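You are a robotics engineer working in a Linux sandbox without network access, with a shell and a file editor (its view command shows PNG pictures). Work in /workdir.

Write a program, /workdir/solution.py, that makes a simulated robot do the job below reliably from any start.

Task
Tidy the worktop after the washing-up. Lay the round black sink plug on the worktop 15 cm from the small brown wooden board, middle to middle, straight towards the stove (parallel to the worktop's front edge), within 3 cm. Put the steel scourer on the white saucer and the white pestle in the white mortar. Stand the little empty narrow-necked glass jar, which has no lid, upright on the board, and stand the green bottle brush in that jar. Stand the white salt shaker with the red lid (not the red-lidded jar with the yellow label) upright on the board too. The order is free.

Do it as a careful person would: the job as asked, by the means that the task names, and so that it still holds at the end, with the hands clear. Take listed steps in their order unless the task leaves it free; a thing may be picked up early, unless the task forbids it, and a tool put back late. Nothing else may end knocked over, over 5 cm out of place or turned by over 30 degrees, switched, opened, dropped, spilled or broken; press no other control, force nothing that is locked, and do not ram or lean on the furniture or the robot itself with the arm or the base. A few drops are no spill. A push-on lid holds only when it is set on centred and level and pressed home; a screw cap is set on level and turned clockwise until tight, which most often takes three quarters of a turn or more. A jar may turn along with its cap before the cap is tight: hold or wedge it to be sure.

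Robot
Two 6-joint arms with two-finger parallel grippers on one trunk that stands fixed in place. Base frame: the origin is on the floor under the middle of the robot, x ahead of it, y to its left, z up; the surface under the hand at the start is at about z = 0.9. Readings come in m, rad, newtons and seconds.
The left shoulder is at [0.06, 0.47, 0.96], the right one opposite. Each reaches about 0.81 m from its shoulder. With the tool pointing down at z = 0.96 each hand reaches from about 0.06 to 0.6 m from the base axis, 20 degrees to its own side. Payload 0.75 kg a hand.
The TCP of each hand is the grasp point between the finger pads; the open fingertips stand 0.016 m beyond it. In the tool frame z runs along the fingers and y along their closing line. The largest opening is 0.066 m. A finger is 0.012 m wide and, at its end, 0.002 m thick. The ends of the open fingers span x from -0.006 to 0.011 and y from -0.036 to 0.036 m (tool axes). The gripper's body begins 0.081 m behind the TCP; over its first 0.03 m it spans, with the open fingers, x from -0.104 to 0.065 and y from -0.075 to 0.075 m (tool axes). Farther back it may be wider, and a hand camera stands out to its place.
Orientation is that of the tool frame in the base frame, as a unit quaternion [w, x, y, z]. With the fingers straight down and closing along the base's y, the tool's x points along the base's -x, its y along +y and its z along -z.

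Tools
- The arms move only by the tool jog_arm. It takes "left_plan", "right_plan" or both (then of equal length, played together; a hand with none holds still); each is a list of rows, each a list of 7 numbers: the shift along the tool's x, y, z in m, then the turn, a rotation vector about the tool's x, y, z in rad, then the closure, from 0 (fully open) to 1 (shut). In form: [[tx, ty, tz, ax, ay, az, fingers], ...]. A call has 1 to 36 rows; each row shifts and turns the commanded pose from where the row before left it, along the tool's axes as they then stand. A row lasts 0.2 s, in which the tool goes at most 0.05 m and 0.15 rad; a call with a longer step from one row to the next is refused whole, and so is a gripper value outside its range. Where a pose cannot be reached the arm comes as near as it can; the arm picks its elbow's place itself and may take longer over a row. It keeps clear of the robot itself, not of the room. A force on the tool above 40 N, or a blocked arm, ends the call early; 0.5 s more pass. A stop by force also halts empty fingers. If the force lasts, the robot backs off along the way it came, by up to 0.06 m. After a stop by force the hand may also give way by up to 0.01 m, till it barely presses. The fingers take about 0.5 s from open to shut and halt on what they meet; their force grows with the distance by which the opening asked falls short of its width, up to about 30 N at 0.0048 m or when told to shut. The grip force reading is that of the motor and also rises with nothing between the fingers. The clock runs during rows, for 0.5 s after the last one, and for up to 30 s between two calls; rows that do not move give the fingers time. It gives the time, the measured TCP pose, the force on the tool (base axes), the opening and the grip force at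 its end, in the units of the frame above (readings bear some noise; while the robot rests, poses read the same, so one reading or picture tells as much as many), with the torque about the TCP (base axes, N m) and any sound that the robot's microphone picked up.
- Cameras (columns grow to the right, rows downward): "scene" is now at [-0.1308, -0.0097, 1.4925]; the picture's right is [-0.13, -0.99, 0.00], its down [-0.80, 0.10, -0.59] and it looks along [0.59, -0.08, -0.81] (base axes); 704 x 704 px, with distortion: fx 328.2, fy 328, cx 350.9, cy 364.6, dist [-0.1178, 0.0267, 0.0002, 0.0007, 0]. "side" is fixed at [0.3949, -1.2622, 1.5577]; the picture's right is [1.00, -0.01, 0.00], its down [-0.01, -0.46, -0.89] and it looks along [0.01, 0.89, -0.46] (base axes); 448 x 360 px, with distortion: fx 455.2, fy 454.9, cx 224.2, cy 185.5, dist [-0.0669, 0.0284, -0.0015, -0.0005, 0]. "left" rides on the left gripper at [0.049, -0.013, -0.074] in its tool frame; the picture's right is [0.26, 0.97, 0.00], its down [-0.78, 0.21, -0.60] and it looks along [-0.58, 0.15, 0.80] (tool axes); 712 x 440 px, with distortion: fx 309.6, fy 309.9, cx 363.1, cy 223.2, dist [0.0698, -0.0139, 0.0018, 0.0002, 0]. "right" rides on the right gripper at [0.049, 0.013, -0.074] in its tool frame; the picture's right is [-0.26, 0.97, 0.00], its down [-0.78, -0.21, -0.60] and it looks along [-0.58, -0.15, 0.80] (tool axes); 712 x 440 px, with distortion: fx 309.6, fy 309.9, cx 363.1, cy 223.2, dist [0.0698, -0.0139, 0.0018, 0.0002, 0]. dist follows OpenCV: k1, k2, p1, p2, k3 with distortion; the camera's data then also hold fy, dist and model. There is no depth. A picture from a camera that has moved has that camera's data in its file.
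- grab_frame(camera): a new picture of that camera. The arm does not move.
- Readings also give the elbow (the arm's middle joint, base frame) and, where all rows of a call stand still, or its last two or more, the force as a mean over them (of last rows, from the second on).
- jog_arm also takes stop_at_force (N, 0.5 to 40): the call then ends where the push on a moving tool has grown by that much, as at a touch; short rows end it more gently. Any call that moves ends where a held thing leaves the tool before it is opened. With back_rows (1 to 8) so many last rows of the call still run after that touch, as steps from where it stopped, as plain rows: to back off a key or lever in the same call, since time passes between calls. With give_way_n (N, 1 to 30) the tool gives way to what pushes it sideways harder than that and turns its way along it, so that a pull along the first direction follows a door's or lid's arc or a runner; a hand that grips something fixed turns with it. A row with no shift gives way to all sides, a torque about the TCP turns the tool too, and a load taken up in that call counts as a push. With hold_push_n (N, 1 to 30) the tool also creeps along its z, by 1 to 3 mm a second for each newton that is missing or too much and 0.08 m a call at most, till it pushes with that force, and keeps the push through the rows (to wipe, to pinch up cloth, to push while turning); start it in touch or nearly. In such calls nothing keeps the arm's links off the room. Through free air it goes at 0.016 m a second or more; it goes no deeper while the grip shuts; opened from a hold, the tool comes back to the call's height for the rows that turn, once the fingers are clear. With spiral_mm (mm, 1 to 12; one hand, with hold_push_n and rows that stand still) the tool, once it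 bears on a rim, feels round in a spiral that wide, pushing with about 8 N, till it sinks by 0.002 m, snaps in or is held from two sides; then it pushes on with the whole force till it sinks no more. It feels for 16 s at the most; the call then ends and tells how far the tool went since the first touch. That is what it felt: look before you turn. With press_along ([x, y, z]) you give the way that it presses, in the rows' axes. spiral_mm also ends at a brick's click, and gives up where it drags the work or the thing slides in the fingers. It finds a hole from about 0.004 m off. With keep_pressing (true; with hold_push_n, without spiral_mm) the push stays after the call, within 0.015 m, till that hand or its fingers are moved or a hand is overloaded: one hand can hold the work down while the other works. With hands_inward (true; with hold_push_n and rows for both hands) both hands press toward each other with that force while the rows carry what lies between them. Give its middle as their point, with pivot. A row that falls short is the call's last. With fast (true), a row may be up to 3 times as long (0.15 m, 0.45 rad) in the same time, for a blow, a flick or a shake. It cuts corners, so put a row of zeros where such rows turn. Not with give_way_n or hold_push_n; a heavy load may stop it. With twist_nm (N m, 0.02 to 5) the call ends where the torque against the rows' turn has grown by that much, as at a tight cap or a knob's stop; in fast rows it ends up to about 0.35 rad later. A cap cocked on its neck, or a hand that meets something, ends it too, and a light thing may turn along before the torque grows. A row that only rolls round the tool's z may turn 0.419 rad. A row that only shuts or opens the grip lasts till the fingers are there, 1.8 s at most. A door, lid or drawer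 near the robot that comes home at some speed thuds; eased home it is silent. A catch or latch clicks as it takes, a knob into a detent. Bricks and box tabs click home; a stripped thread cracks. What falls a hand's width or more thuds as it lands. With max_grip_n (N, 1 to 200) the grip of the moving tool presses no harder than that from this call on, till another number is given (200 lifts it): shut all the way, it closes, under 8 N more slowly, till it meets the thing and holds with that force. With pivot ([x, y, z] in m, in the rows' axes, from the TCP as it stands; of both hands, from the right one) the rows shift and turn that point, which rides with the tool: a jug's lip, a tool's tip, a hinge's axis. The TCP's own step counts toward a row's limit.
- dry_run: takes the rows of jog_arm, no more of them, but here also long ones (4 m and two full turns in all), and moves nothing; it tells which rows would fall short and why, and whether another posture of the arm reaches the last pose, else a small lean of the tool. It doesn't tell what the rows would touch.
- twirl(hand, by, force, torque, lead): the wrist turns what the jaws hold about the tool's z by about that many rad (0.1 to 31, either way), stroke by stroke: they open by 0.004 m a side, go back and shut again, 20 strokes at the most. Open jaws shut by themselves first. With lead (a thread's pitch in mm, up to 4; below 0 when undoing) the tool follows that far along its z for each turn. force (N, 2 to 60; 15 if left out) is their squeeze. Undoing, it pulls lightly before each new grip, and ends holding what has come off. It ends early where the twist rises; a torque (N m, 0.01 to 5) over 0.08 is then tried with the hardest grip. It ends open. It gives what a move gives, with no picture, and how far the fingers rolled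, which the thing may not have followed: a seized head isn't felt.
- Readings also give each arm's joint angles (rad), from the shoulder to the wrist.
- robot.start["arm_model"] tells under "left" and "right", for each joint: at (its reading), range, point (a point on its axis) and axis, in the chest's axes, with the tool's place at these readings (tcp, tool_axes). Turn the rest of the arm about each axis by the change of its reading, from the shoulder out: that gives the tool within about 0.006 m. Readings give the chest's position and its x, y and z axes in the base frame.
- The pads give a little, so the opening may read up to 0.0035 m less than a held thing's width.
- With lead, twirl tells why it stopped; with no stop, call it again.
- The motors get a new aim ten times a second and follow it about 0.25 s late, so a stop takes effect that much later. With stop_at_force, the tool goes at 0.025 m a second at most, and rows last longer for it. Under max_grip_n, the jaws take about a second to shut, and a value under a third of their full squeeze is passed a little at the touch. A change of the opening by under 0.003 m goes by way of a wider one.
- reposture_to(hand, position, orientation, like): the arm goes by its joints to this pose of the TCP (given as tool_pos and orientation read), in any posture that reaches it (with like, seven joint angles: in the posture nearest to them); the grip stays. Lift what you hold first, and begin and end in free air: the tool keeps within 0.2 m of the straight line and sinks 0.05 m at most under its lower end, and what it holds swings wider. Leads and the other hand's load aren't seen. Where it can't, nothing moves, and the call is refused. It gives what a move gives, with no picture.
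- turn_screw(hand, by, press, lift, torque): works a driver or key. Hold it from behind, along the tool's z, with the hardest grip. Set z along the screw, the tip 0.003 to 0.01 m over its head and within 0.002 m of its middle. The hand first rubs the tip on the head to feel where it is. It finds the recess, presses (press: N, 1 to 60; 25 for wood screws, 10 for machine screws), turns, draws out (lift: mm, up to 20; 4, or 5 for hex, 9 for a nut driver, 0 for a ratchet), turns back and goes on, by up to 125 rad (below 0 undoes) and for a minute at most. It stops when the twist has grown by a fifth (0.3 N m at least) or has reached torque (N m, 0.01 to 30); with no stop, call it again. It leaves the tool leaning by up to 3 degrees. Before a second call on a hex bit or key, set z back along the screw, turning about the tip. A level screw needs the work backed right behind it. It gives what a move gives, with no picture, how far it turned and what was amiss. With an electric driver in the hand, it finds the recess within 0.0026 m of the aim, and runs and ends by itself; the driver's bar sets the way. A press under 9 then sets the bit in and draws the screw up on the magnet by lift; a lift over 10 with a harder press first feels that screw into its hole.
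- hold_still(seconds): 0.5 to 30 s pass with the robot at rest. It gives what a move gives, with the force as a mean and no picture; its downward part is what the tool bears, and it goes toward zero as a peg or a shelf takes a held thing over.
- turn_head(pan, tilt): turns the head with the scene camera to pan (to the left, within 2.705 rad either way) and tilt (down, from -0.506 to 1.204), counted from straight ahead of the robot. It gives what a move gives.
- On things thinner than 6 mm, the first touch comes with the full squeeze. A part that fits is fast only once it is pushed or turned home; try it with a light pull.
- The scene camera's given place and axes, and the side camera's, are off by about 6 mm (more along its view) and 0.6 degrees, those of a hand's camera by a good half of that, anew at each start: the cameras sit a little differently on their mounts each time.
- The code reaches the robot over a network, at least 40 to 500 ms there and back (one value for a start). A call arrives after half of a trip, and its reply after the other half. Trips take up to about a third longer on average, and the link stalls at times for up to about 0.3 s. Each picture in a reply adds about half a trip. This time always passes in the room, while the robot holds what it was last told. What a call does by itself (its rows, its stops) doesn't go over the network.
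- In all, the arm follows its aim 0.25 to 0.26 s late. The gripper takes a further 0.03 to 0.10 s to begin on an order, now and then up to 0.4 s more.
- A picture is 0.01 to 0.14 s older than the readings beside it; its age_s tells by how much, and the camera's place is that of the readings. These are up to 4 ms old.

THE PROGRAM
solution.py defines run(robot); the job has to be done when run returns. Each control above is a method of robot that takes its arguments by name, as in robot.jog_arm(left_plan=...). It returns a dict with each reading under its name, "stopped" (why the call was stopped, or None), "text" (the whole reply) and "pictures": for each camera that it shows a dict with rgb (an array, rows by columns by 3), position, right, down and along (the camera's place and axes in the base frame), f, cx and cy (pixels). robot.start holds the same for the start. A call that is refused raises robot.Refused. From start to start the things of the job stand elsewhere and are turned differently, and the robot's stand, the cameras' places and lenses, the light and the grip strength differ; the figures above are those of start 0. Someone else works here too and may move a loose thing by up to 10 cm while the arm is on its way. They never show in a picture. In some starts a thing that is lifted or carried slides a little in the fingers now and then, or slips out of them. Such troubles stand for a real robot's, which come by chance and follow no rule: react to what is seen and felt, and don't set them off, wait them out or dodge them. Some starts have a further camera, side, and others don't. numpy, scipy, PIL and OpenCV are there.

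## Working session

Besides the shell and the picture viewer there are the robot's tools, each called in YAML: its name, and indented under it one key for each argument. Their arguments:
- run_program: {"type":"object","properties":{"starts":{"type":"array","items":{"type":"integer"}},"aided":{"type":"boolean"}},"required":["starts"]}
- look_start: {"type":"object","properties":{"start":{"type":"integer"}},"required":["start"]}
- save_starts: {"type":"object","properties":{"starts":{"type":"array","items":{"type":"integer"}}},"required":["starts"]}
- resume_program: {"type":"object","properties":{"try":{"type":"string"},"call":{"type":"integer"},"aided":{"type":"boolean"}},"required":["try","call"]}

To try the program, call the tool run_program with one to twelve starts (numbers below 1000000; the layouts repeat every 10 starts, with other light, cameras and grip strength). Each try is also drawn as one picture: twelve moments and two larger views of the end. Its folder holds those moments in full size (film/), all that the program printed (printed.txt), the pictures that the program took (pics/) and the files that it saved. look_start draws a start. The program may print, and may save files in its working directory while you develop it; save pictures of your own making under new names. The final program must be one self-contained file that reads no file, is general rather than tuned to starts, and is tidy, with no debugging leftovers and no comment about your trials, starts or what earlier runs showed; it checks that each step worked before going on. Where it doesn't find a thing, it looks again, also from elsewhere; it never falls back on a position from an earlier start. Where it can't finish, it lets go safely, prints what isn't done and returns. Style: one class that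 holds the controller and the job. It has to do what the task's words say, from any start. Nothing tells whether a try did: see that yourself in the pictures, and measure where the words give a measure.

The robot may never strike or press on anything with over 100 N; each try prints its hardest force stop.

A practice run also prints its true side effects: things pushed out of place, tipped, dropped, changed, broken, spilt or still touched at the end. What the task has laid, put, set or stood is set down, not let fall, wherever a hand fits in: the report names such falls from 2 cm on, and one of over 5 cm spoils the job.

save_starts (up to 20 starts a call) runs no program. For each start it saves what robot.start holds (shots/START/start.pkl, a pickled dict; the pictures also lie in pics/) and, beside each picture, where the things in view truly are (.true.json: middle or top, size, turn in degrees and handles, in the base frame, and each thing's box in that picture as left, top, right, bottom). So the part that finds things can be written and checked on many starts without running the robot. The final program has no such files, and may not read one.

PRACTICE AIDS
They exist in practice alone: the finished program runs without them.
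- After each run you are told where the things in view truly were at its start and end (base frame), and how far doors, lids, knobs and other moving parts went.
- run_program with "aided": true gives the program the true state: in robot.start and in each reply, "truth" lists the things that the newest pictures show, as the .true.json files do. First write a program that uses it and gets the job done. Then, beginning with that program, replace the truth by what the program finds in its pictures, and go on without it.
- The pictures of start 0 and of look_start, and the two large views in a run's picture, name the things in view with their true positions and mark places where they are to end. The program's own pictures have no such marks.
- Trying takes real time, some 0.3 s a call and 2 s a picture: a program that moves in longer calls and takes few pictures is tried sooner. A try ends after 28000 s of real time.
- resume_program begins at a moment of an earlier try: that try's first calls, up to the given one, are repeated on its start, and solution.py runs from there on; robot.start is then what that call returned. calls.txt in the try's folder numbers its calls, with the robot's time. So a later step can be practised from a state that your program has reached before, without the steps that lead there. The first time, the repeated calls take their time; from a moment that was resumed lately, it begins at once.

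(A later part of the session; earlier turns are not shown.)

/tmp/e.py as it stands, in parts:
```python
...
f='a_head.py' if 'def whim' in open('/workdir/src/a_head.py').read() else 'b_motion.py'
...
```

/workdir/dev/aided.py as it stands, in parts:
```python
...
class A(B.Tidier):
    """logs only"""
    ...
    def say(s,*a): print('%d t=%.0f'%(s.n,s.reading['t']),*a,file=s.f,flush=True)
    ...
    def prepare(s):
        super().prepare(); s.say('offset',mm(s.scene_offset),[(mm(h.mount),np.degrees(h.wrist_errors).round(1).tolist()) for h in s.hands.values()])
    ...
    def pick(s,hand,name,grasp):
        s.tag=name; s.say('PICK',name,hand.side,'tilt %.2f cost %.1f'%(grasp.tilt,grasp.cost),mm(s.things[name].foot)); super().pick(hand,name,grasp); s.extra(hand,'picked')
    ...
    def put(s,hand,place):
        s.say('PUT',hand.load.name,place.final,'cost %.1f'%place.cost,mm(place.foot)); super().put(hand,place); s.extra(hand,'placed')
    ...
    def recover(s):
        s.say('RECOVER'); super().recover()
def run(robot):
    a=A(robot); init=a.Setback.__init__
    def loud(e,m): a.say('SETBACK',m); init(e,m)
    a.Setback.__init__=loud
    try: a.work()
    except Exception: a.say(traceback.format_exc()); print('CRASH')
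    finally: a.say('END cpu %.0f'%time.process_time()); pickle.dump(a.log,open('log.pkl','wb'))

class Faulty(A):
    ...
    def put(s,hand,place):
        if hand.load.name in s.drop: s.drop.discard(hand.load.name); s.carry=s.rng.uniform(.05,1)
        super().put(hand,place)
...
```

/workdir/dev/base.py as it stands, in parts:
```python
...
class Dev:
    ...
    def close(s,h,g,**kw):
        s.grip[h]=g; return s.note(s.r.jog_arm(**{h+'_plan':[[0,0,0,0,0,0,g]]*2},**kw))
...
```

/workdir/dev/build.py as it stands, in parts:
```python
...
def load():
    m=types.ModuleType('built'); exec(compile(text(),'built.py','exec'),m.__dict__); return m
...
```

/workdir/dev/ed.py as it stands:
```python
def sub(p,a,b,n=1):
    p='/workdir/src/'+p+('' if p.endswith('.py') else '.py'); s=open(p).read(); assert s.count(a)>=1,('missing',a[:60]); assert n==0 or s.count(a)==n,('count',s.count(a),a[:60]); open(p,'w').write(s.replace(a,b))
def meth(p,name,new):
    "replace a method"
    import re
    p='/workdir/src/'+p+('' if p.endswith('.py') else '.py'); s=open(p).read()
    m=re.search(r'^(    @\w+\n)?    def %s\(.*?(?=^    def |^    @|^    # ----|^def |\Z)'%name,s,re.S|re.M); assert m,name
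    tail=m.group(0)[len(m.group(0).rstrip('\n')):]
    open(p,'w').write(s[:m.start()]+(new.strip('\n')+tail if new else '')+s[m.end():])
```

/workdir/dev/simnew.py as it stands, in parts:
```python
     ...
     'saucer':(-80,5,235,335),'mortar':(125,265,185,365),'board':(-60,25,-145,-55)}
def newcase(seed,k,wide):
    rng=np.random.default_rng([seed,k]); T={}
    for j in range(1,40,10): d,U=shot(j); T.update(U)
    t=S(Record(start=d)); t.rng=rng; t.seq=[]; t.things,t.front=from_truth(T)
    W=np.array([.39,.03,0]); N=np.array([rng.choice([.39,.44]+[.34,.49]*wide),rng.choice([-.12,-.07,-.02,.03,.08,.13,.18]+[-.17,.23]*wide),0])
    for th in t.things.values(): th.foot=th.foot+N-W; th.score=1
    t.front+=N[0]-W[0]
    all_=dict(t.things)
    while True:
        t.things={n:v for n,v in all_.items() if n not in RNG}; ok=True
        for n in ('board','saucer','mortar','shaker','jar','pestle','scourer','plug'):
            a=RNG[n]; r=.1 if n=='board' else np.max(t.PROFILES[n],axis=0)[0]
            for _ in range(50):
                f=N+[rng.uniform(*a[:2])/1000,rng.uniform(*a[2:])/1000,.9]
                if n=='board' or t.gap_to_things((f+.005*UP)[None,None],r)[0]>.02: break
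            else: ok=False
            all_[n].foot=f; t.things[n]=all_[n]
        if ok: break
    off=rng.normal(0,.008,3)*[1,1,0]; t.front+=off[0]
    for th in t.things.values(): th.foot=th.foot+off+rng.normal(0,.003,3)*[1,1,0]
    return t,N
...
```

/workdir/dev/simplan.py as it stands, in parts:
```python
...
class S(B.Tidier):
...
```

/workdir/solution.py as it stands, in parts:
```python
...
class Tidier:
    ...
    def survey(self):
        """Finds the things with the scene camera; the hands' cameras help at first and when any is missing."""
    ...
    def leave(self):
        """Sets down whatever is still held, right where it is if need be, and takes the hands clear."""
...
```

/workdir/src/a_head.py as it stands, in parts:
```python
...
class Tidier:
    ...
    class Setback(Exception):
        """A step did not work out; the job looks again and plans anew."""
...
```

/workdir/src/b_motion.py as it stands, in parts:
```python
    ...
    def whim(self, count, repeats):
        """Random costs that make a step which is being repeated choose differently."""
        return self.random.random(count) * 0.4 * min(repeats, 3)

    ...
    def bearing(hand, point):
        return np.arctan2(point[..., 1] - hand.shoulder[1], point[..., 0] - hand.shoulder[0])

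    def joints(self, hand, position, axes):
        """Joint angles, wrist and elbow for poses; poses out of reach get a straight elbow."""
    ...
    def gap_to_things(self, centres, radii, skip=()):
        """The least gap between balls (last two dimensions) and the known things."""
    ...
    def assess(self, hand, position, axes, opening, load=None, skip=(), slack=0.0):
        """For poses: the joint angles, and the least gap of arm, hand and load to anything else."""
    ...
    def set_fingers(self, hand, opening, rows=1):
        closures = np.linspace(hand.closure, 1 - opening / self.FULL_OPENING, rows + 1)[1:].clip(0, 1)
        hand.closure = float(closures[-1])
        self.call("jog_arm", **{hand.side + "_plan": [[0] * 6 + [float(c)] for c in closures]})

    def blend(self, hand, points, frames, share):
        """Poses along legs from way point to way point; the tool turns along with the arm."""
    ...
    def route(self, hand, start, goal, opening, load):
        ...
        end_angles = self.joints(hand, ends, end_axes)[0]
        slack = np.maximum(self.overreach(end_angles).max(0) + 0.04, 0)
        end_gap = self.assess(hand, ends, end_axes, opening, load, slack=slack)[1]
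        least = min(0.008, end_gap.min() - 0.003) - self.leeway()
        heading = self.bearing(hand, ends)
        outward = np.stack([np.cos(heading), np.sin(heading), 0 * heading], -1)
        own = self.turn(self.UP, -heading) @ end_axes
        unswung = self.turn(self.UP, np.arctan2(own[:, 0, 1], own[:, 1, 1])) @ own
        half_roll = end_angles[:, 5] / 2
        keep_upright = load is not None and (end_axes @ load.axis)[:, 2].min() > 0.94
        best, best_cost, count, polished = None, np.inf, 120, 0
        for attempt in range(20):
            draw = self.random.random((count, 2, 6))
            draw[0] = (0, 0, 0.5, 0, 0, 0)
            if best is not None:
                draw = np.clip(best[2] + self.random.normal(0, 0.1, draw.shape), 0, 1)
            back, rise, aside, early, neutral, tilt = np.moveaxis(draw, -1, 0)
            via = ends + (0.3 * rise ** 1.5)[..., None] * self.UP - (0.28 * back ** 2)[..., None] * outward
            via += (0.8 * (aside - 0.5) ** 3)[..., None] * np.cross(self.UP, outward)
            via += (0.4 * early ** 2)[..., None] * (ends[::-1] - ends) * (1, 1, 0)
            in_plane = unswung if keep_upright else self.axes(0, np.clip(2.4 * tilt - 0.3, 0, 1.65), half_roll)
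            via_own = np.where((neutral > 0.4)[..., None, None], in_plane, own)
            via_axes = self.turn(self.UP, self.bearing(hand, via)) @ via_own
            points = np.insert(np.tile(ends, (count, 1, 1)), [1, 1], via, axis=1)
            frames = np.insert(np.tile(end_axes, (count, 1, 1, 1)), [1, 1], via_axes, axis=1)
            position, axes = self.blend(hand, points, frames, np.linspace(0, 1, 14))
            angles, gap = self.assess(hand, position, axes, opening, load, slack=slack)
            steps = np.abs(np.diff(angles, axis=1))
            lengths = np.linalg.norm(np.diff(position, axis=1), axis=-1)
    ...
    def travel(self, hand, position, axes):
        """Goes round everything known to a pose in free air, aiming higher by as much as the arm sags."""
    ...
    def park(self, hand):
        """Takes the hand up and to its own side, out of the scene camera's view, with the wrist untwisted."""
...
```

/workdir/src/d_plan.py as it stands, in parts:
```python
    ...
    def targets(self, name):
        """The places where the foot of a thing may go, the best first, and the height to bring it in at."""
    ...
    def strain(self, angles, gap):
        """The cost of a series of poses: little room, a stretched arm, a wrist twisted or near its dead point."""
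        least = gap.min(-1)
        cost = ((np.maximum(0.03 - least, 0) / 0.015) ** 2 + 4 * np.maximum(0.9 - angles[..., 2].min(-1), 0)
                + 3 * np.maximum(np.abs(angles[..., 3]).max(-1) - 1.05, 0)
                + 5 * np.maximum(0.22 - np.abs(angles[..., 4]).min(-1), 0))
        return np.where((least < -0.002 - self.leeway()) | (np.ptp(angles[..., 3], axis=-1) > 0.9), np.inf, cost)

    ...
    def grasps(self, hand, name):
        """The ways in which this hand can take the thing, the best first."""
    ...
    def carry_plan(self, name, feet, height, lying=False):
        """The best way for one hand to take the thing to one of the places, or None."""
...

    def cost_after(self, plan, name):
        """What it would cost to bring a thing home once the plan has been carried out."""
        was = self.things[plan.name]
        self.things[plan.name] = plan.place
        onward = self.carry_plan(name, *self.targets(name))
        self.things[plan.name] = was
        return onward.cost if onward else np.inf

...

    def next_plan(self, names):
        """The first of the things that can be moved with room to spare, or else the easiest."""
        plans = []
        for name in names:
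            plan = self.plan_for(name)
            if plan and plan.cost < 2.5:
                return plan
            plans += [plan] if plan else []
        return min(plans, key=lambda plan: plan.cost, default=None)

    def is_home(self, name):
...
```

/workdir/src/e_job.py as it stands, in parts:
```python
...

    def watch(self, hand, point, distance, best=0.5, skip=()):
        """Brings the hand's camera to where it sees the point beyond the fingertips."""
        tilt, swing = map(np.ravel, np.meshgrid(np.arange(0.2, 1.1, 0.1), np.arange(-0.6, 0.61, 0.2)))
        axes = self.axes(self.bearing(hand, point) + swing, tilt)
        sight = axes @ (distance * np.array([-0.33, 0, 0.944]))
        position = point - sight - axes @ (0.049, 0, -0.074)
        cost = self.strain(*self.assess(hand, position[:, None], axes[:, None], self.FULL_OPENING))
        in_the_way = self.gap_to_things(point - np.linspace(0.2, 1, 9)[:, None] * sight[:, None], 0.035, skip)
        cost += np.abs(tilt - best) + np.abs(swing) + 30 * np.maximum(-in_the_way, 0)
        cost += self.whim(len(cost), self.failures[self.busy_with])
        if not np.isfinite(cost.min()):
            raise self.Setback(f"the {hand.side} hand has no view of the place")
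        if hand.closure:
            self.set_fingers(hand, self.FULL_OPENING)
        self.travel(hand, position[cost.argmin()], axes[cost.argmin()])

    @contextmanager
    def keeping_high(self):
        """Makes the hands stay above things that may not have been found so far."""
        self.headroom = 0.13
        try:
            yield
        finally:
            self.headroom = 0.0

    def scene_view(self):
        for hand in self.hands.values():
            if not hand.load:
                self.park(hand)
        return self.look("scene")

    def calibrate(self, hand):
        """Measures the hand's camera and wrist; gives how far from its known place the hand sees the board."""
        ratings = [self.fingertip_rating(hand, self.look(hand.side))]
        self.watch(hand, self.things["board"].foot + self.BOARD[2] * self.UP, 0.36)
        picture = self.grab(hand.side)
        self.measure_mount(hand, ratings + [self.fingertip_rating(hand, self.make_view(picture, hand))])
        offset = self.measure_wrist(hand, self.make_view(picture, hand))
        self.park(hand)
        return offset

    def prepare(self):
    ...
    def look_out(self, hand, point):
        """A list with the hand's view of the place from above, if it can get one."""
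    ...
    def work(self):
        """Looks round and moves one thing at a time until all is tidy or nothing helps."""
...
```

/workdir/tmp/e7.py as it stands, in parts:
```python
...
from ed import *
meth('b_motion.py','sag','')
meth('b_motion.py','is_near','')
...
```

```bash
cd /workdir/dev; python3 - <<'E'
s=open('simnew.py').read()
s=s.replace("if n=='board' or t.gap_to_things((f+.005*UP)[None,None],r)[0]>.02: break","if np.hypot(f[0]-.06,abs(f[1])-.47)<.745 and (n=='board' or t.gap_to_things((f+.005*UP)[None,None],r)[0]>.02): break")
open('simnew.py','w').write(s)
E
cat > sn.sh <<'E'
#!/bin/bash
# sn.sh seed n wide tag
cd /workdir/dev; export OMP_NUM_THREADS=1 OPENBLAS_NUM_THREADS=1; h=$(($2/2))
python3 simnew.py $1 0 $h $3 > ../tmp/$4_a.txt 2>&1 & python3 simnew.py $1 $h $2 $3 > ../tmp/$4_b.txt 2>&1; wait
cat ../tmp/$4_a.txt ../tmp/$4_b.txt > ../tmp/$4.txt; echo cases $(wc -l < ../tmp/$4.txt) undone $(grep -c "Not done" ../tmp/$4.txt) setbacks $(grep -c Setback ../tmp/$4.txt) hard $(grep -c -E "[+>RL]([4-9]|[1-9][0-9])" ../tmp/$4.txt) relays $(grep -c '>' ../tmp/$4.txt)
grep -E "Not done|Setback|Error" ../tmp/$4.txt | sed 's/Setback: there is//' | cut -c1-300
E
chmod +x sn.sh; ./sn.sh 2 120 0 base
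```

```text
Still running in the background as job /tmp/bash_jobs.1000/165ed70a57f6 (pid 18871).
```

```bash
cat /tmp/bash_jobs.1000/165ed70a57f6/stdout; cd /workdir; grep -E "[+>RL]([4-9]|[1-9][0-9])" tmp/base.txt | cut -c1-130
```

```text
cases 120 undone 1 setbacks 9 hard 7 relays 20
6 [0.39 0.18] el0.67  scoL0+0 pesL0+0 jarL0+0 shaL4+1 bruR1+1~ pluL0+2!+3 | 14s ([' no clear way for the left arm.'], 'plu[36,25] sco[41,32] pes[42,23] jar[62,6] sha[55,28] sau[37,46] mor[57,38] boa[34,7]')
31 [ 0.39 -0.07] el0.67  scoL0+0 pesL0+0 shaR0+0 jarR3+1 bruR1+2~!!! pluR0+0 | 16s ([' no clear way for the right arm.'], 'plu[27,6] sco[50,4] pes[45,-7] jar[64,-4] sha[55,-8] sau[36,25] mor[61,27] boa[35,-21]')
36 [ 0.39 -0.12] el0.67  scoL0+0 pesL0+0 shaR0+0 jarR0+0 bruR1+2!+2!+2!+2!+2!+2!+3!>3 pluR0+0 | 26s (['Not done: brush.', ' no clear way for the right arm.'], 'plu[28,0] sco[47,1] pes[57,2] jar[56,-28] sha[55,-12] sau[33,13] mor[58,21] boa[35,-25]')
50 [ 0.39 -0.12] el0.67  scoL0+0 pesL0+0 shaR2+0 jarR0+0 bruR1+2~! pluR0+0 | 13s ([' no clear way for the right arm.'], 'plu[30,0] sco[42,-2] pes[55,6] jar[51,-7] sha[57,-12] sau[35,21] mor[64,19] boa[36,-23]')
52 [ 0.39 -0.12] el0.67  scoL0+0 pluR0+1 pesR1>0 pesL0+0 shaR0+0 jarR0+0 bruR1+2!+2!+2!+2!+3!+3~!!!!!! | 35s ([' no clear way for the right arm.'], 'plu[28,-4] sco[39,-6] pes[58,-15] jar[58,-23] sha[52,-3] sau[32,19] mor[59,11] boa[34,-22]')
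60 [ 0.39 -0.07] el0.67  scoL1+0 pluR1+1 pesL0+0 shaR1+0 jarR0+0 bruR1+1!+1~ | 11s ([' no clear way for the right arm.'], 'plu[35,3] sco[40,9] pes[41,0] jar[59,-16] sha[57,-7] sau[31,27] mor[60,13] boa[32,-15]')
67 [ 0.39 -0.07] el0.67  scoL1+0 pesL0+0 shaR0+0 jarR0+0 bruR2+1!+1!+1~! pluR0+0 | 19s ([' no clear way for the right arm.'], 'plu[28,-1] sco[47,8] pes[44,-3] jar[56,-20] sha[53,2] sau[33,26] mor[52,20] boa[35,-20]')
78 [ 0.39 -0.07] el0.67  scoL0+0 pluR0+0 pesL0+0 shaR0+0 jarR0+0 bruR1+1!+1~ | 11s ([' no clear way for the right arm.'], 'plu[30,-3] sco[38,3] pes[53,3] jar[61,-18] sha[58,-1] sau[39,25] mor[55,17] boa[39,-20]')
108 [ 0.39 -0.07] el0.51  scoL0+0 pesL1+0 shaR0+0 jarR0+0 bruR1+2~!! pluR0+0 | 18s ([' no clear way for the right arm.'], 'plu[27,0] sco[41,1] pes[48,-14] jar[51,3] sha[58,-7] sau[39,27] mor[53,17] boa[34,-21]')
5 [0.44 0.13] el0.62  scoL0+0 pluL0>2 pluR2+0 pesL0+0 jarL0+0 shaL4+1 bruR1+1~ | 10s 
6 [0.39 0.18] el0.67  scoL0+0 pesL0+0 jarL0+0 shaL4+1 bruR1+1~ pluL0+2!+3 | 14s (['Setback: there is no clear way for the left arm
29 [ 0.39 -0.07] el0.67  scoR2>1 scoL0+0 pluR0+0 pesL0+0 shaR0+0 jarR5+1 bruR1+2~ | 13s 
66 [0.44 0.03] el0.67  scoL0+0 pluR0+0 pesL0+0 jarL0+0 shaL4+0 bruR1+1~ | 9s 
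91 [ 0.39 -0.07] el0.67  scoL0+0 pesL0+0 jarR0+0 shaR1+1 bruR1+1~ pluR4+0 | 12s 
94 [0.39 0.13] el0.58  scoL1+0 pesL0+0 shaL0+0 jarR0+0 bruR1+1~ pluR5+0 | 11s 
111 [ 0.44 -0.02] el0.66  scoL0+0 pluR0+0 pesL0+0 jarR0+0 shaL6+1 bruR1+1~ | 10s 
```

```bash
cd /workdir/dev; cat > t50.py <<'E'
from simnew import *
import traceback
np.set_printoptions(precision=2,suppress=True,linewidth=170)
def probe(seed,k,wide=0,most=1):
    t,N=newcase(seed,k,wide); old=t.route; cnt=[0]
    def route(hand,start,goal,opening,load):
        try: return old(hand,start,goal,opening,load)
        except t.Setback:
            cnt[0]+=1
            if cnt[0]<=most:
                P=np.array([start[0],goal[0]]); A=np.array([start[1],goal[1]]); ang,gap=t.assess(hand,P,A,opening,load,slack=1)
                print(k,[f.name for f in traceback.extract_stack()][-5:-2],hand.side,load and load.name,'\n pos',P.ravel(),'z',A[:,:,2].ravel(),'gap',gap*1000,'\n',ang[0],ang[1],file=sys.stderr)
                pickle.dump((k,hand.side,start,goal,opening,load,t.things,t.front),open('../tmp/nw_%d_%d_%d.pkl'%(seed,k,cnt[0]),'wb'))
            raise
    t.route=route
    with contextlib.redirect_stdout(io.StringIO()): t.work()
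if __name__=='__main__':
    for k in sys.argv[2:]: probe(int(sys.argv[1]),int(k))
E
export OMP_NUM_THREADS=1; python3 t50.py 2 6 31 36 50 52 > ../tmp/o1 2>&1 & python3 t50.py 2 60 67 78 108 > ../tmp/o2 2>&1; wait; cat ../tmp/o1 ../tmp/o2
```

```text
6 ['advance', 'put', 'put'] left plug 
 pos [ 0.35  0.25  0.96  0.34 -0.08  0.96] z [ 0.45 -0.34 -0.83  0.54 -0.17 -0.83] gap [30.  11.5] 
 [-0.66 -0.22  2.29  0.02  0.47 -0.03] [-1.25  0.73  0.92  0.52  1.17 -1.08]
31 ['work', 'survey', 'park'] right None 
 pos [ 0.28 -0.29  1.04  0.28 -0.47  1.21] z [ 0.35  0.92  0.18  0.25  0.   -0.97] gap [ 46.61 119.44] 
 [-0.01 -0.19  2.81 -1.18 -1.56  0.49] [ 0.   -0.49  1.53  0.    1.85  0.  ]
36 ['advance', 'put', 'put'] right brush 
 pos [ 0.34 -0.52  0.95  0.3  -0.26  1.16] z [ 0.1  -0.18 -0.98  0.43  0.88  0.18] gap [17.09 30.  ] 
 [-0.07 -0.23  2.23 -0.2   1.04  1.6 ] [ 0.19 -0.57  2.57 -1.1  -1.09  0.97]
50 ['work', 'survey', 'park'] right None 
 pos [ 0.28 -0.31  1.04  0.28 -0.47  1.21] z [ 0.41  0.89  0.18  0.25  0.   -0.97] gap [ 46.61 131.78] 
 [-0.14 -0.22  2.84 -1.23 -1.59  0.5 ] [ 0.   -0.49  1.53  0.    1.85  0.  ]
52 ['advance', 'put', 'put'] right brush 
 pos [ 0.32 -0.52  0.95  0.29 -0.23  1.16] z [ 0.2  -0.18 -0.96  0.34  0.92  0.18] gap [21.01 30.  ] 
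 [-0.05 -0.37  2.36 -0.21  0.95  1.64] [ 0.33 -0.51  2.53 -1.06 -1.06  0.92]
60 ['advance', 'put', 'put'] right brush 
 pos [ 0.32 -0.46  0.95  0.27 -0.16  1.16] z [ 0.2  -0.18 -0.96  0.71  0.68  0.18] gap [24.51 30.  ] 
 [ 0.2  -0.34  2.33 -0.26  1.    1.91] [ 1.19 -0.45  2.49  0.62 -0.76 -0.56]
67 ['advance', 'put', 'put'] right brush 
 pos [ 0.33 -0.46  0.95  0.3  -0.21  1.16] z [ 0.2  -0.08 -0.98  0.81  0.59  0.08] gap [14.94 30.  ] 
 [ 0.11 -0.35  2.33 -0.12  0.97  1.75] [ 1.09 -0.6   2.51  0.88 -0.62 -0.82]
78 ['advance', 'put', 'put'] right brush 
 pos [ 0.33 -0.48  0.95  0.34 -0.21  1.16] z [ 0.2  -0.18 -0.96  0.57  0.8   0.18] gap [19.92 30.  ] 
 [ 0.12 -0.34  2.33 -0.24  0.98  1.83] [ 0.53 -0.46  2.49 -0.62 -0.76  0.56]
108 ['work', 'survey', 'park'] right None 
 pos [ 0.27 -0.29  1.04  0.28 -0.47  1.21] z [ 0.33  0.93  0.18  0.25  0.   -0.97] gap [ 46.61 113.61] 
 [-0.05 -0.22  2.84 -1.23 -1.58  0.5 ] [ 0.   -0.49  1.53  0.    1.85  0.  ]
```

```bash
cd /workdir/dev; cat > t51.py <<'E'
from simnew import *
import glob
np.set_printoptions(precision=2,suppress=True,linewidth=170)
t,N=newcase(2,0,0); out=[]
for f in sorted(glob.glob('../tmp/nw_*.pkl')):
    k,side,start,goal,opening,load,t.things,t.front=pickle.load(open(f,'rb')); ok=0; L=[]
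    for r in range(4):
        try:
            P,F=t.route(t.hands[side],start,goal,opening,load); ok+=1
            p,a=t.blend(t.hands[side],P,F,np.linspace(0,1,30)); ang=t.joints(t.hands[side],p,a)[0]
            L.append((np.linalg.norm(np.diff(p,axis=0),axis=1).sum(),p[:,2].max(),np.abs(ang[:,3])[np.abs(ang[:,4])<.4].max(initial=0)))
        except t.Setback: pass
    print(f[7:-4],ok,np.mean(L,0) if L else '')
E
cp -r ../src ../tmp/src_v2; python3 t51.py; python3 - <<'E'
from ed import *
sub('b_motion','draw[0] = (0, 0, 0.5, 0, 0, 0)','draw[0] = (0.45, 0, 0.5, 0, 0, 0)')
sub('b_motion','(0.28 * back ** 2)[..., None] * outward','(1.7 * (back - 0.45) ** 3)[..., None] * outward')
E
echo; python3 t51.py
```

```text
nw_2_108_1 0 
nw_2_31_1 1 [0.56 1.31 0.63]
nw_2_36_1 0 
nw_2_50_1 2 [0.33 1.26 0.1 ]
nw_2_52_1 0 
nw_2_60_1 0 
nw_2_67_1 0 
nw_2_6_1 3 [0.65 1.02 0.  ]
nw_2_78_1 3 [0.48 1.21 0.81]

nw_2_108_1 4 [0.42 1.3  0.  ]
nw_2_31_1 4 [0.47 1.33 0.03]
nw_2_36_1 2 [0.38 1.16 1.09]
nw_2_50_1 4 [0.36 1.27 0.05]
nw_2_52_1 3 [0.4  1.16 1.03]
nw_2_60_1 0 
nw_2_67_1 0 
nw_2_6_1 4 [0.69 1.15 0.  ]
nw_2_78_1 4 [0.42 1.18 0.66]
```

```bash
cd /workdir/dev; python3 - <<'E'
from ed import *
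sub('b_motion','        half_roll = end_angles[:, 5] / 2\n','        roll = end_angles[:, 5].mean()\n')
sub('b_motion','1.65), half_roll)','1.65), roll)')
E
python3 t51.py
```

```text
nw_2_108_1 4 [0.28 1.22 0.  ]
nw_2_31_1 4 [0.31 1.23 0.08]
nw_2_36_1 4 [0.37 1.16 0.07]
nw_2_50_1 4 [0.33 1.26 0.04]
nw_2_52_1 4 [0.37 1.16 0.07]
nw_2_60_1 4 [0.38 1.16 0.  ]
nw_2_67_1 4 [0.35 1.16 0.09]
nw_2_6_1 3 [0.66 1.08 0.  ]
nw_2_78_1 4 [0.36 1.16 0.19]
```

```bash
cd /workdir/dev; ./sn.sh 2 120 0 b2 > ../tmp/b2.out; ./sn.sh 3 160 1 w3 > ../tmp/w3.out; cat ../tmp/b2.out ../tmp/w3.out
```

```text
Still running in the background as job /tmp/bash_jobs.1000/fc3808e84957 (pid 18996).
```

```bash
cat /tmp/bash_jobs.1000/fc3808e84957/stdout; cd /workdir; grep -h -E "[+>RL]([5-9]|[1-9][0-9])" tmp/w3.txt | cut -c1-130
```

```text
cases 120 undone 0 setbacks 3 hard 7 relays 19
6 [0.39 0.18] el0.67  scoL0+0 pesL0+0 jarL0+0 shaL4+1 bruR1+1~ pluL0+2!+3 | 13s ([' no clear way for the left arm.'], 'plu[36,25] sco[41,32] pes[42,23] jar[62,6] sha[55,28] sau[37,46] mor[57,38] boa[34,7]')
13 [0.44 0.13] el0.59  scoL2+0 pesL0+0 shaL1+0 jarL0+0 bruR1+1~ pluL0+3!+3 | 13s ([' no clear way for the left arm.'], 'plu[40,24] sco[50,22] pes[46,28] jar[61,7] sha[62,14] sau[42,41] mor[65,39] boa[40,3]')
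100 [0.39 0.13] el0.56  scoL0+0 pesL0+0 shaL0+0 jarL0+0 bruR1+1~ pluL1+3!+3 | 14s ([' no clear way for the left arm.'], 'plu[35,23] sco[43,19] pes[43,31] jar[56,5] sha[62,15] sau[35,43] mor[63,46] boa[36,1]')
cases 160 undone 5 setbacks 2 hard 7 relays 27
21 [ 0.49 -0.17] el0.65  scoR0+0 pluR0+0 pesR0>0 pesL0+0 shaR0+0 jarR1+2 bruR1+1~!+0!+1!+0!+0!+1!+0!!!!!!!!!!!!!!!!!!!!!!!!!!!!!!!!!!!!!! | 14s (['Not done: brush.', 'Setback: the left hand has no view of the place.', ' no place for the brush.'], 'plu[45,-12] sco[57,-5] pes[62,-22] jar[70,-8] sha[71
69 [0.44 0.03] el0.67  scoL1+0 pluR0+0 pesR1>0 pesL0+0 shaL1+0 | 7s (['Not done: jar, brush.'], 'plu[36,11] sco[50,15] pes[66,-4] jar[67,13] sha[63,7] sau[41,31] mor[59,21] boa[47,-4]')
123 [0.49 0.03] el0.67  scoL0+0 pluR0+0 pesL0+0 jarR0+0 bruR1+1~ | 7s (['Not done: shaker.'], 'plu[37,10] sco[56,15] pes[61,6] jar[64,-9] sha[68,13] sau[48,33] mor[69,23] boa[50,-3]')
125 [ 0.49 -0.17] el0.67  scoR1+0 pluR0+1 pesR1>0 pesL0+0 shaR1+0 jarR0+0 bruR1+1~!+1!+1!+1!+1!+1!+1!>4~ | 13s (['Not done: brush.', 'Setback: the left hand has no view of the place.'], 'plu[36,-8] sco[51,-11] pes[62,-8] jar[60,-13] sha[65,-20] sau[46,9] mor[67,17] boa[47,-32]')
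135 [ 0.39 -0.17] el0.67  scoL1+0 pluR0+0 pesL1+0 shaR4+1 jarR0+1 | 10s (['Not done: brush.'], 'plu[33,-4] sco[41,-3] pes[44,-15] jar[64,-4] sha[67,-11] sau[38,14] mor[57,8] boa[40,-33]')
0 [ 0.49 -0.12] el0.60  scoR1+0 pluR0+0 pesL1+0 shaR2+0 jarR5+0 bruR1+1~ | 9s 
34 [0.49 0.18] el0.60  scoL0+0 pesL0+0 jarL0+0 shaL1+1 bruR1+1~ pluL0+5 | 10s 
147 [ 0.49 -0.07] el0.67  scoL0+0 pluR0+0 shaR5+0 jarR2+1 pesL3+2 bruR1+1~ | 9s 
```

```bash
cd /workdir/dev; cat > t52.py <<'E'
from simnew import *
for seed,k,w,n in ((3,69,1,'jar'),(3,123,1,'shaker'),(3,0,1,'jar'),(3,147,1,'shaker'),(2,111,0,'shaker'),(2,29,0,'jar'),(3,135,1,'brush')):
    t,N=newcase(seed,k,w); all_=dict(t.things)
    def eff():
        return [round(float(g[0].cost),1) if g else None for g in (t.grasps(h,n) for h in t.hands.values())]
    print(k,n,all_[n].foot.round(2),'at start',eff(),end=' ')
    keep=('board','saucer','mortar','kettle','spice jar',n)
    t.things={m:all_[m] for m in keep}; print('bare',eff(),end=' ')
    t.things['pestle']=Record(foot=t.targets('pestle')[0][0],axis=UP); print('pestle home',eff(),end=' ')
    t.things={n:all_[n]}; print('alone',eff())
E
python3 t52.py
```

```text
69 jar [0.67 0.13 0.9 ] at start [None, None] bare [None, None] pestle home [None, None] alone [0.2, None]
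123 shaker [0.68 0.13 0.9 ] at start [None, None] bare [None, None] pestle home [None, None] alone [0.1, None]
0 jar [ 0.59 -0.18  0.9 ] at start [None, 0.1] bare [None, 0.1] pestle home [None, 0.1] alone [None, 0.1]
147 shaker [ 0.66 -0.11  0.9 ] at start [None, 4.7] bare [None, 0.1] pestle home [None, 0.1] alone [None, 0.1]
111 shaker [0.66 0.07 0.9 ] at start [None, None] bare [5.7, None] pestle home [5.7, None] alone [0.2, None]
29 jar [ 0.51 -0.2   0.9 ] at start [None, 0.1] bare [None, 0.1] pestle home [None, 0.1] alone [None, 0.1]
135 brush [ 0.34 -0.45  0.9 ] at start [None, 0.4] bare [None, 0.4] pestle home [None, 0.4] alone [None, 0.0]
```

```bash
cd /workdir/dev; python3 - <<'E'
from ed import *
meth('d_plan','cost_after','''    @contextmanager
    def supposing(self, plan):
        """Takes the plan as carried out for the time being."""
        was, self.things[plan.name] = self.things[plan.name], plan.place
        try:
            yield
        finally:
            self.things[plan.name] = was

    def cost_after(self, plan, name):
        """What it would cost to bring a thing home once the plan has been carried out."""
        with self.supposing(plan):
            onward = self.carry_plan(name, *self.targets(name))
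        return onward.cost if onward else np.inf

    def hindrance(self, plan, names):
        """How much harder the plan makes it to take the other things."""
        def costs():
            return np.array([min([12] + [grasp.cost for hand in self.hands.values() for grasp in self.grasps(hand, name)])
                             for name in names if name != plan.name])

        before = costs()
        with self.supposing(plan):
            return np.maximum(costs() - np.maximum(before, 1), 0).sum()
''')
meth('d_plan','next_plan','''    def next_plan(self, names):
        """The first of the things that can be moved with room to spare, also for the others, or else the easiest."""
        plans = []
        for plan in filter(None, map(self.plan_for, names)):
            plan.rank = plan.cost + self.hindrance(plan, names)
            if plan.rank < 2.5:
                return plan
            plans.append(plan)
        return min(plans, key=lambda plan: plan.rank, default=None)
''')
meth('e_job','watch','''    def watch(self, hand, point, distance, best=0.5, skip=()):
        """Brings the hand's camera to where it sees the point beyond the fingertips, from farther if it has to."""
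        tilt, swing, farther = map(np.ravel, np.meshgrid(np.arange(0.2, 1.31, 0.1), np.arange(-0.6, 0.61, 0.2),
                                                         (0, 0.06, 0.12)))
        axes = self.axes(self.bearing(hand, point) + swing, tilt)
        sight = (distance + farther)[:, None] * (axes @ (-0.33, 0, 0.944))
        position = point - sight - axes @ (0.049, 0, -0.074)
        cost = self.strain(*self.assess(hand, position[:, None], axes[:, None], self.FULL_OPENING))
        in_the_way = self.gap_to_things(point - np.linspace(0.2, 1, 9)[:, None] * sight[:, None], 0.035, skip)
        cost += np.abs(tilt - best) + np.abs(swing) + 25 * farther + 30 * np.maximum(-in_the_way, 0)
        cost += self.whim(len(cost), self.failures[self.busy_with])
        if not np.isfinite(cost.min()):
            raise self.Setback(f"the {hand.side} hand has no view of the place")
        if hand.closure:
            self.set_fingers(hand, self.FULL_OPENING)
        self.travel(hand, position[cost.argmin()], axes[cost.argmin()])
''')
s=open('simnew.py').read()
s=s.replace("def newcase","""def prep(s):
    with s.keeping_high():
        for h in s.hands.values(): s.park(h)
        for h in s.hands.values(): s.watch(h,s.things['board'].foot+.012*UP,.36); s.park(h)
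    m=s.things['board'].foot[1]+.1
    for side,d,y in (('left',.34,m),('right',.27,m)): s.look_out(s.hands[side],np.array([s.front+d,y,.95]))
    s.prepared=True
S.prepare=prep; S.look=lambda s,c:None
def newcase""")
open('simnew.py','w').write(s)
E
awk 'length>120' ../src/*.py; export OMP_NUM_THREADS=1; for k in 0 21 125; do python3 simnew.py 3 $k $((k+1)) 1; done & for k in 135 147; do python3 simnew.py 3 $k $((k+1)) 1; done; python3 simnew.py 2 29 30 0; wait
```

```text
            return np.array([min([12] + [grasp.cost for hand in self.hands.values() for grasp in self.grasps(hand, name)])
0 [ 0.49 -0.12] el0.67  scoR1+0 pluR0+0 pesL1+0 jarR0+0 shaR0+1 bruR1+1~ | 10s 
135 [ 0.39 -0.17] el0.67  scoL1+0 pluR0+0 pesL1+0 shaR4+1 jarR0+1 | 12s (['Not done: brush.'], 'plu[33,-4] sco[41,-3] pes[44,-15] jar[64,-4] sha[67,-11] sau[38,14] mor[57,8] boa[40,-33]')
21 [ 0.49 -0.17] el0.54  scoR0+0 pluR0+0 jarR3+1~ pesR0>0 pesL0+0 shaR0+3 bruR1+1~ | 12s 
147 [ 0.49 -0.07] el0.67  scoL0+0 pluR0+0 shaR5+0 jarR2+1 pesL3+2 bruR1+1~ | 12s 
125 [ 0.49 -0.17] el0.67  scoR1+0 pluR0+1 pesR1>0 pesL0+0 shaR1+0 jarR0+0 bruR1+1~ | 11s 
29 [ 0.39 -0.07] el0.67  scoR2>1 scoL0+0 pluR0+0 pesL0+0 jarR0+0 shaR0+1 bruR1+1~ | 12s 
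```

```bash
cd /workdir/dev; python3 - <<'E'
from ed import *
meth('d_plan','hindrance','''    def hindrance(self, plan, names):
        """How much harder the plan makes it to take the other things."""
        def effort(name):
            return min((grasp.cost for hand in self.hands.values() for grasp in self.grasps(hand, name)), default=12)

        others = [name for name in names if name != plan.name]
        before = np.maximum([effort(name) for name in others], 1)
        with self.supposing(plan):
            return np.maximum([effort(name) for name in others] - before, 0).sum()
''')
E
awk 'length>120' ../src/*.py; ./sn.sh 2 120 0 b3 > ../tmp/b3.out; ./sn.sh 4 120 1 w4 > ../tmp/w4.out; cat ../tmp/b3.out ../tmp/w4.out
```

```text
Still running in the background as job /tmp/bash_jobs.1000/b0e8c4aea909 (pid 19430).
```

```bash
cat /tmp/bash_jobs.1000/b0e8c4aea909/stdout; cd /workdir; grep -h -E "[+>RL]([4-9]|[1-9][0-9])" tmp/b3.txt tmp/w4.txt | cut -c1-130; cat dev/truth.py | head -40
```

```text
cases 120 undone 0 setbacks 1 hard 6 relays 19
6 [0.39 0.18] el0.67  scoL0+0 pesL0+0 jarL0+0 shaL4+1 bruR1+1~ pluL0+2!+3 | 16s ([' no clear way for the left arm.'], 'plu[36,25] sco[41,32] pes[42,23] jar[62,6] sha[55,28] sau[37,46] mor[57,38] boa[34,7]')
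cases 120 undone 5 setbacks 0 hard 7 relays 16
23 [ 0.34 -0.17] el0.67  scoL0+0 pesL0+0 jarR2+0 shaR0+1 | 17s (['Not done: plug, brush.'], 'plu[23,-4] sco[43,-4] pes[41,-14] jar[54,-14] sha[51,-9] sau[30,6] mor[51,11] boa[33,-33]')
27 [0.49 0.13] el0.54  pesL0+0 scoL2+0 jarR1+0 shaL3+1 bruR1+1~ | 13s (['Not done: plug.'], 'plu[41,18] sco[61,23] pes[53,23] jar[63,-2] sha[71,24] sau[49,47] mor[62,35] boa[43,2]')
51 [ 0.39 -0.17] el0.67  scoL0+0 pesL0+0 shaR0+0 jarR0+0 | 14s (['Not done: plug, brush.'], 'plu[27,-12] sco[45,-3] pes[50,-9] jar[62,-31] sha[63,-10] sau[34,17] mor[63,5] boa[35,-29]')
69 [ 0.34 -0.17] el0.67  scoL0+0 pluR0+0 pesL1+0 shaR0+0 jarR0+0 | 12s (['Not done: brush.'], 'plu[30,-13] sco[46,-3] pes[57,-5] jar[50,-10] sha[50,-18] sau[33,12] mor[58,6] boa[35,-30]')
75 [0.49 0.13] el0.67  scoL0+0 shaL0+0 pesL0+0 jarL0+0 bruR1+1~ | 14s (['Not done: plug.'], 'plu[42,18] sco[53,25] pes[68,17] jar[62,8] sha[62,23] sau[44,39] mor[73,33] boa[45,2]')
5 [0.44 0.13] el0.62  scoL0+0 pluL0>2 pluR2+0 pesL0+0 jarL0+0 shaL4+1 bruR1+1~ | 12s 
6 [0.39 0.18] el0.67  scoL0+0 pesL0+0 jarL0+0 shaL4+1 bruR1+1~ pluL0+2!+3 | 16s (['Setback: there is no clear way for the left arm
66 [0.44 0.03] el0.67  scoL0+0 pluR0+0 pesL0+0 jarL0+0 shaL4+0 bruR1+1~ | 11s 
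91 [ 0.39 -0.07] el0.67  scoL0+0 pesL0+0 jarR0+0 shaR1+1 bruR1+1~ pluR4+0 | 14s 
94 [0.39 0.13] el0.58  scoL1+0 pesL0+0 shaL0+0 jarR0+0 bruR1+1~ pluR5+0 | 14s 
111 [ 0.44 -0.02] el0.66  scoL0+0 pluR0+0 pesL0+0 jarR0+0 shaL6+1 bruR1+1~ | 11s 
19 [0.49 0.03] el0.64  scoL0+0 jarR1+1 shaL4+1 pesL1+0 bruR2+1~ pluR0+0 | 13s 
48 [ 0.39 -0.17] el0.60  scoR0+0 pluR0+0 pesL0+0 jarR0+0 shaR5+2 bruR1+1~ | 12s 
52 [0.44 0.18] el0.61  scoL1+0 pesL0+0 shaL0+0 jarL2+1~ bruR1+1~ pluL0+4 | 12s 
61 [ 0.39 -0.17] el0.67  scoR0+0 pluR0+0 jarR1+0 shaR0+1 pesR4+1 bruR1+2~ | 11s 
64 [ 0.49 -0.02] el0.57  scoL0+0 pluR0+0 jarR1+0 pesL4+0 shaL1+4 bruR1+1~ | 16s 
106 [0.44 0.08] el0.67  scoL0+0 pesL0+0 shaL2+0 jarL0+0 bruR1+1~ pluL0>0 pluR6+0 | 16s 
111 [ 0.49 -0.02] el0.57  scoL2+0 pluR0+0 pesL0+1 jarR1+0 shaL4+4 bruR1+1~ | 13s 
import numpy as np
from types import SimpleNamespace as Record
NAMES={'plug':'sink plug','scourer':'steel scourer','pestle':'pestle','jar':'bottle brush jar','shaker':'salt shaker','brush':'bottle brush','saucer':'saucer','mortar':'mortar','board':'small wooden board'}
UP=np.array([0,0,1.])
def from_truth(T):
    o={}
    for k,n in NAMES.items():
        t=T.get(n)
        if not t: continue
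        c=np.array(t['centre']); h=t['size'][2]
        ax=UP
        if k in('brush','pestle','jar','shaker') and t['tilt']>45:
            y=np.radians(t['yaw']); ax=np.array([np.sin(y),-np.cos(y),0])
        o[k]=Record(foot=c-ax*h/2,axis=ax,tilt=t['tilt'],yaw=t['yaw'])
        if k=='brush' and t['tilt']>45: o[k].foot[2]=.9045
        if k=='board':
            y=np.radians(t['yaw']+90); o[k].long_side=np.array([np.cos(y),np.sin(y),0])
    w=T.get('worktop beside the sink')
    if w:
        w=np.array(w['top']); o['kettle']=Record(foot=w+[.088,-.465,0],axis=UP); o['spice jar']=Record(foot=w+[.30,-.015,0],axis=UP)
    return o,w[0]-.15
```

```bash
cd /workdir; cat > dev/scramble.py <<'E'
# practice only: the robot first sets the loose things down elsewhere, then a fresh program does the job
from aided import *
RNG={'plug':(-125,-10,30,140),'scourer':(0,130,30,175),'pestle':(20,215,-80,195),'jar':(90,265,-165,130),'shaker':(140,290,-40,110)}
class Proxy:
    def __init__(s,r,start): s._r=r; s.start=start
    def __getattr__(s,k): return getattr(s._r,k)
def scramble(robot,seed):
    s=A(robot); rng=np.random.default_rng(seed); s.prepare(); s.survey()
    W=np.array([s.front+.15,s.things['kettle'].foot[1]+.465,.9]); todo=list(rng.permutation(list(RNG)))
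    for n in todo+todo:
        if n in s.disturbed or n not in s.things: continue
        a=RNG[n]; r=np.max(s.PROFILES[n],axis=0)[0]
        for _ in range(400):
            f=W+[rng.uniform(*a[:2])/1000,rng.uniform(*a[2:])/1000,0]
            if np.linalg.norm(f-s.things[n].foot)<.05 or s.gap_to_things((f+.005*UP)[None,None],r,[n])[0]<.02: continue
            p=s.carry_plan(n,[f],.03)
            if p and p.cost<3:
                try: s.pick(p.hand,n,p.grasp); s.put(p.hand,p.place)
                except s.Setback as e: print('scramble',e); s.recover()
                s.survey(); break
    s.leave(); s.f.close(); os.rename('dev.txt','dev0.txt'); return s
def run(robot):
    seed=int(os.getcwd().split('start')[-1].split('_')[0]); s=scramble(robot,seed)
    a=A(Proxy(robot,s.reading)); init=a.Setback.__init__
    for k,h in a.hands.items(): h.aim=s.hands[k].aim
    a.T=dict(s.T); print('SCRAMBLED',' '.join('%s%s'%(n[:3],str(np.round(np.array(s.T[NAMES[n]]['centre'][:2])*100).astype(int).tolist()).replace(' ','')) for n in RNG))
    def loud(e,m): a.say('SETBACK',m); init(e,m)
    a.Setback.__init__=loud
    try: a.work()
    except Exception: a.say(traceback.format_exc()); print('CRASH')
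    finally: a.say('END cpu %.0f'%time.process_time()); pickle.dump(a.log,open('log.pkl','wb'))
E
printf "import sys; sys.path.insert(0,'/workdir/dev')\nfrom scramble import run\n" > solution.py
```

```text
(no output)
```

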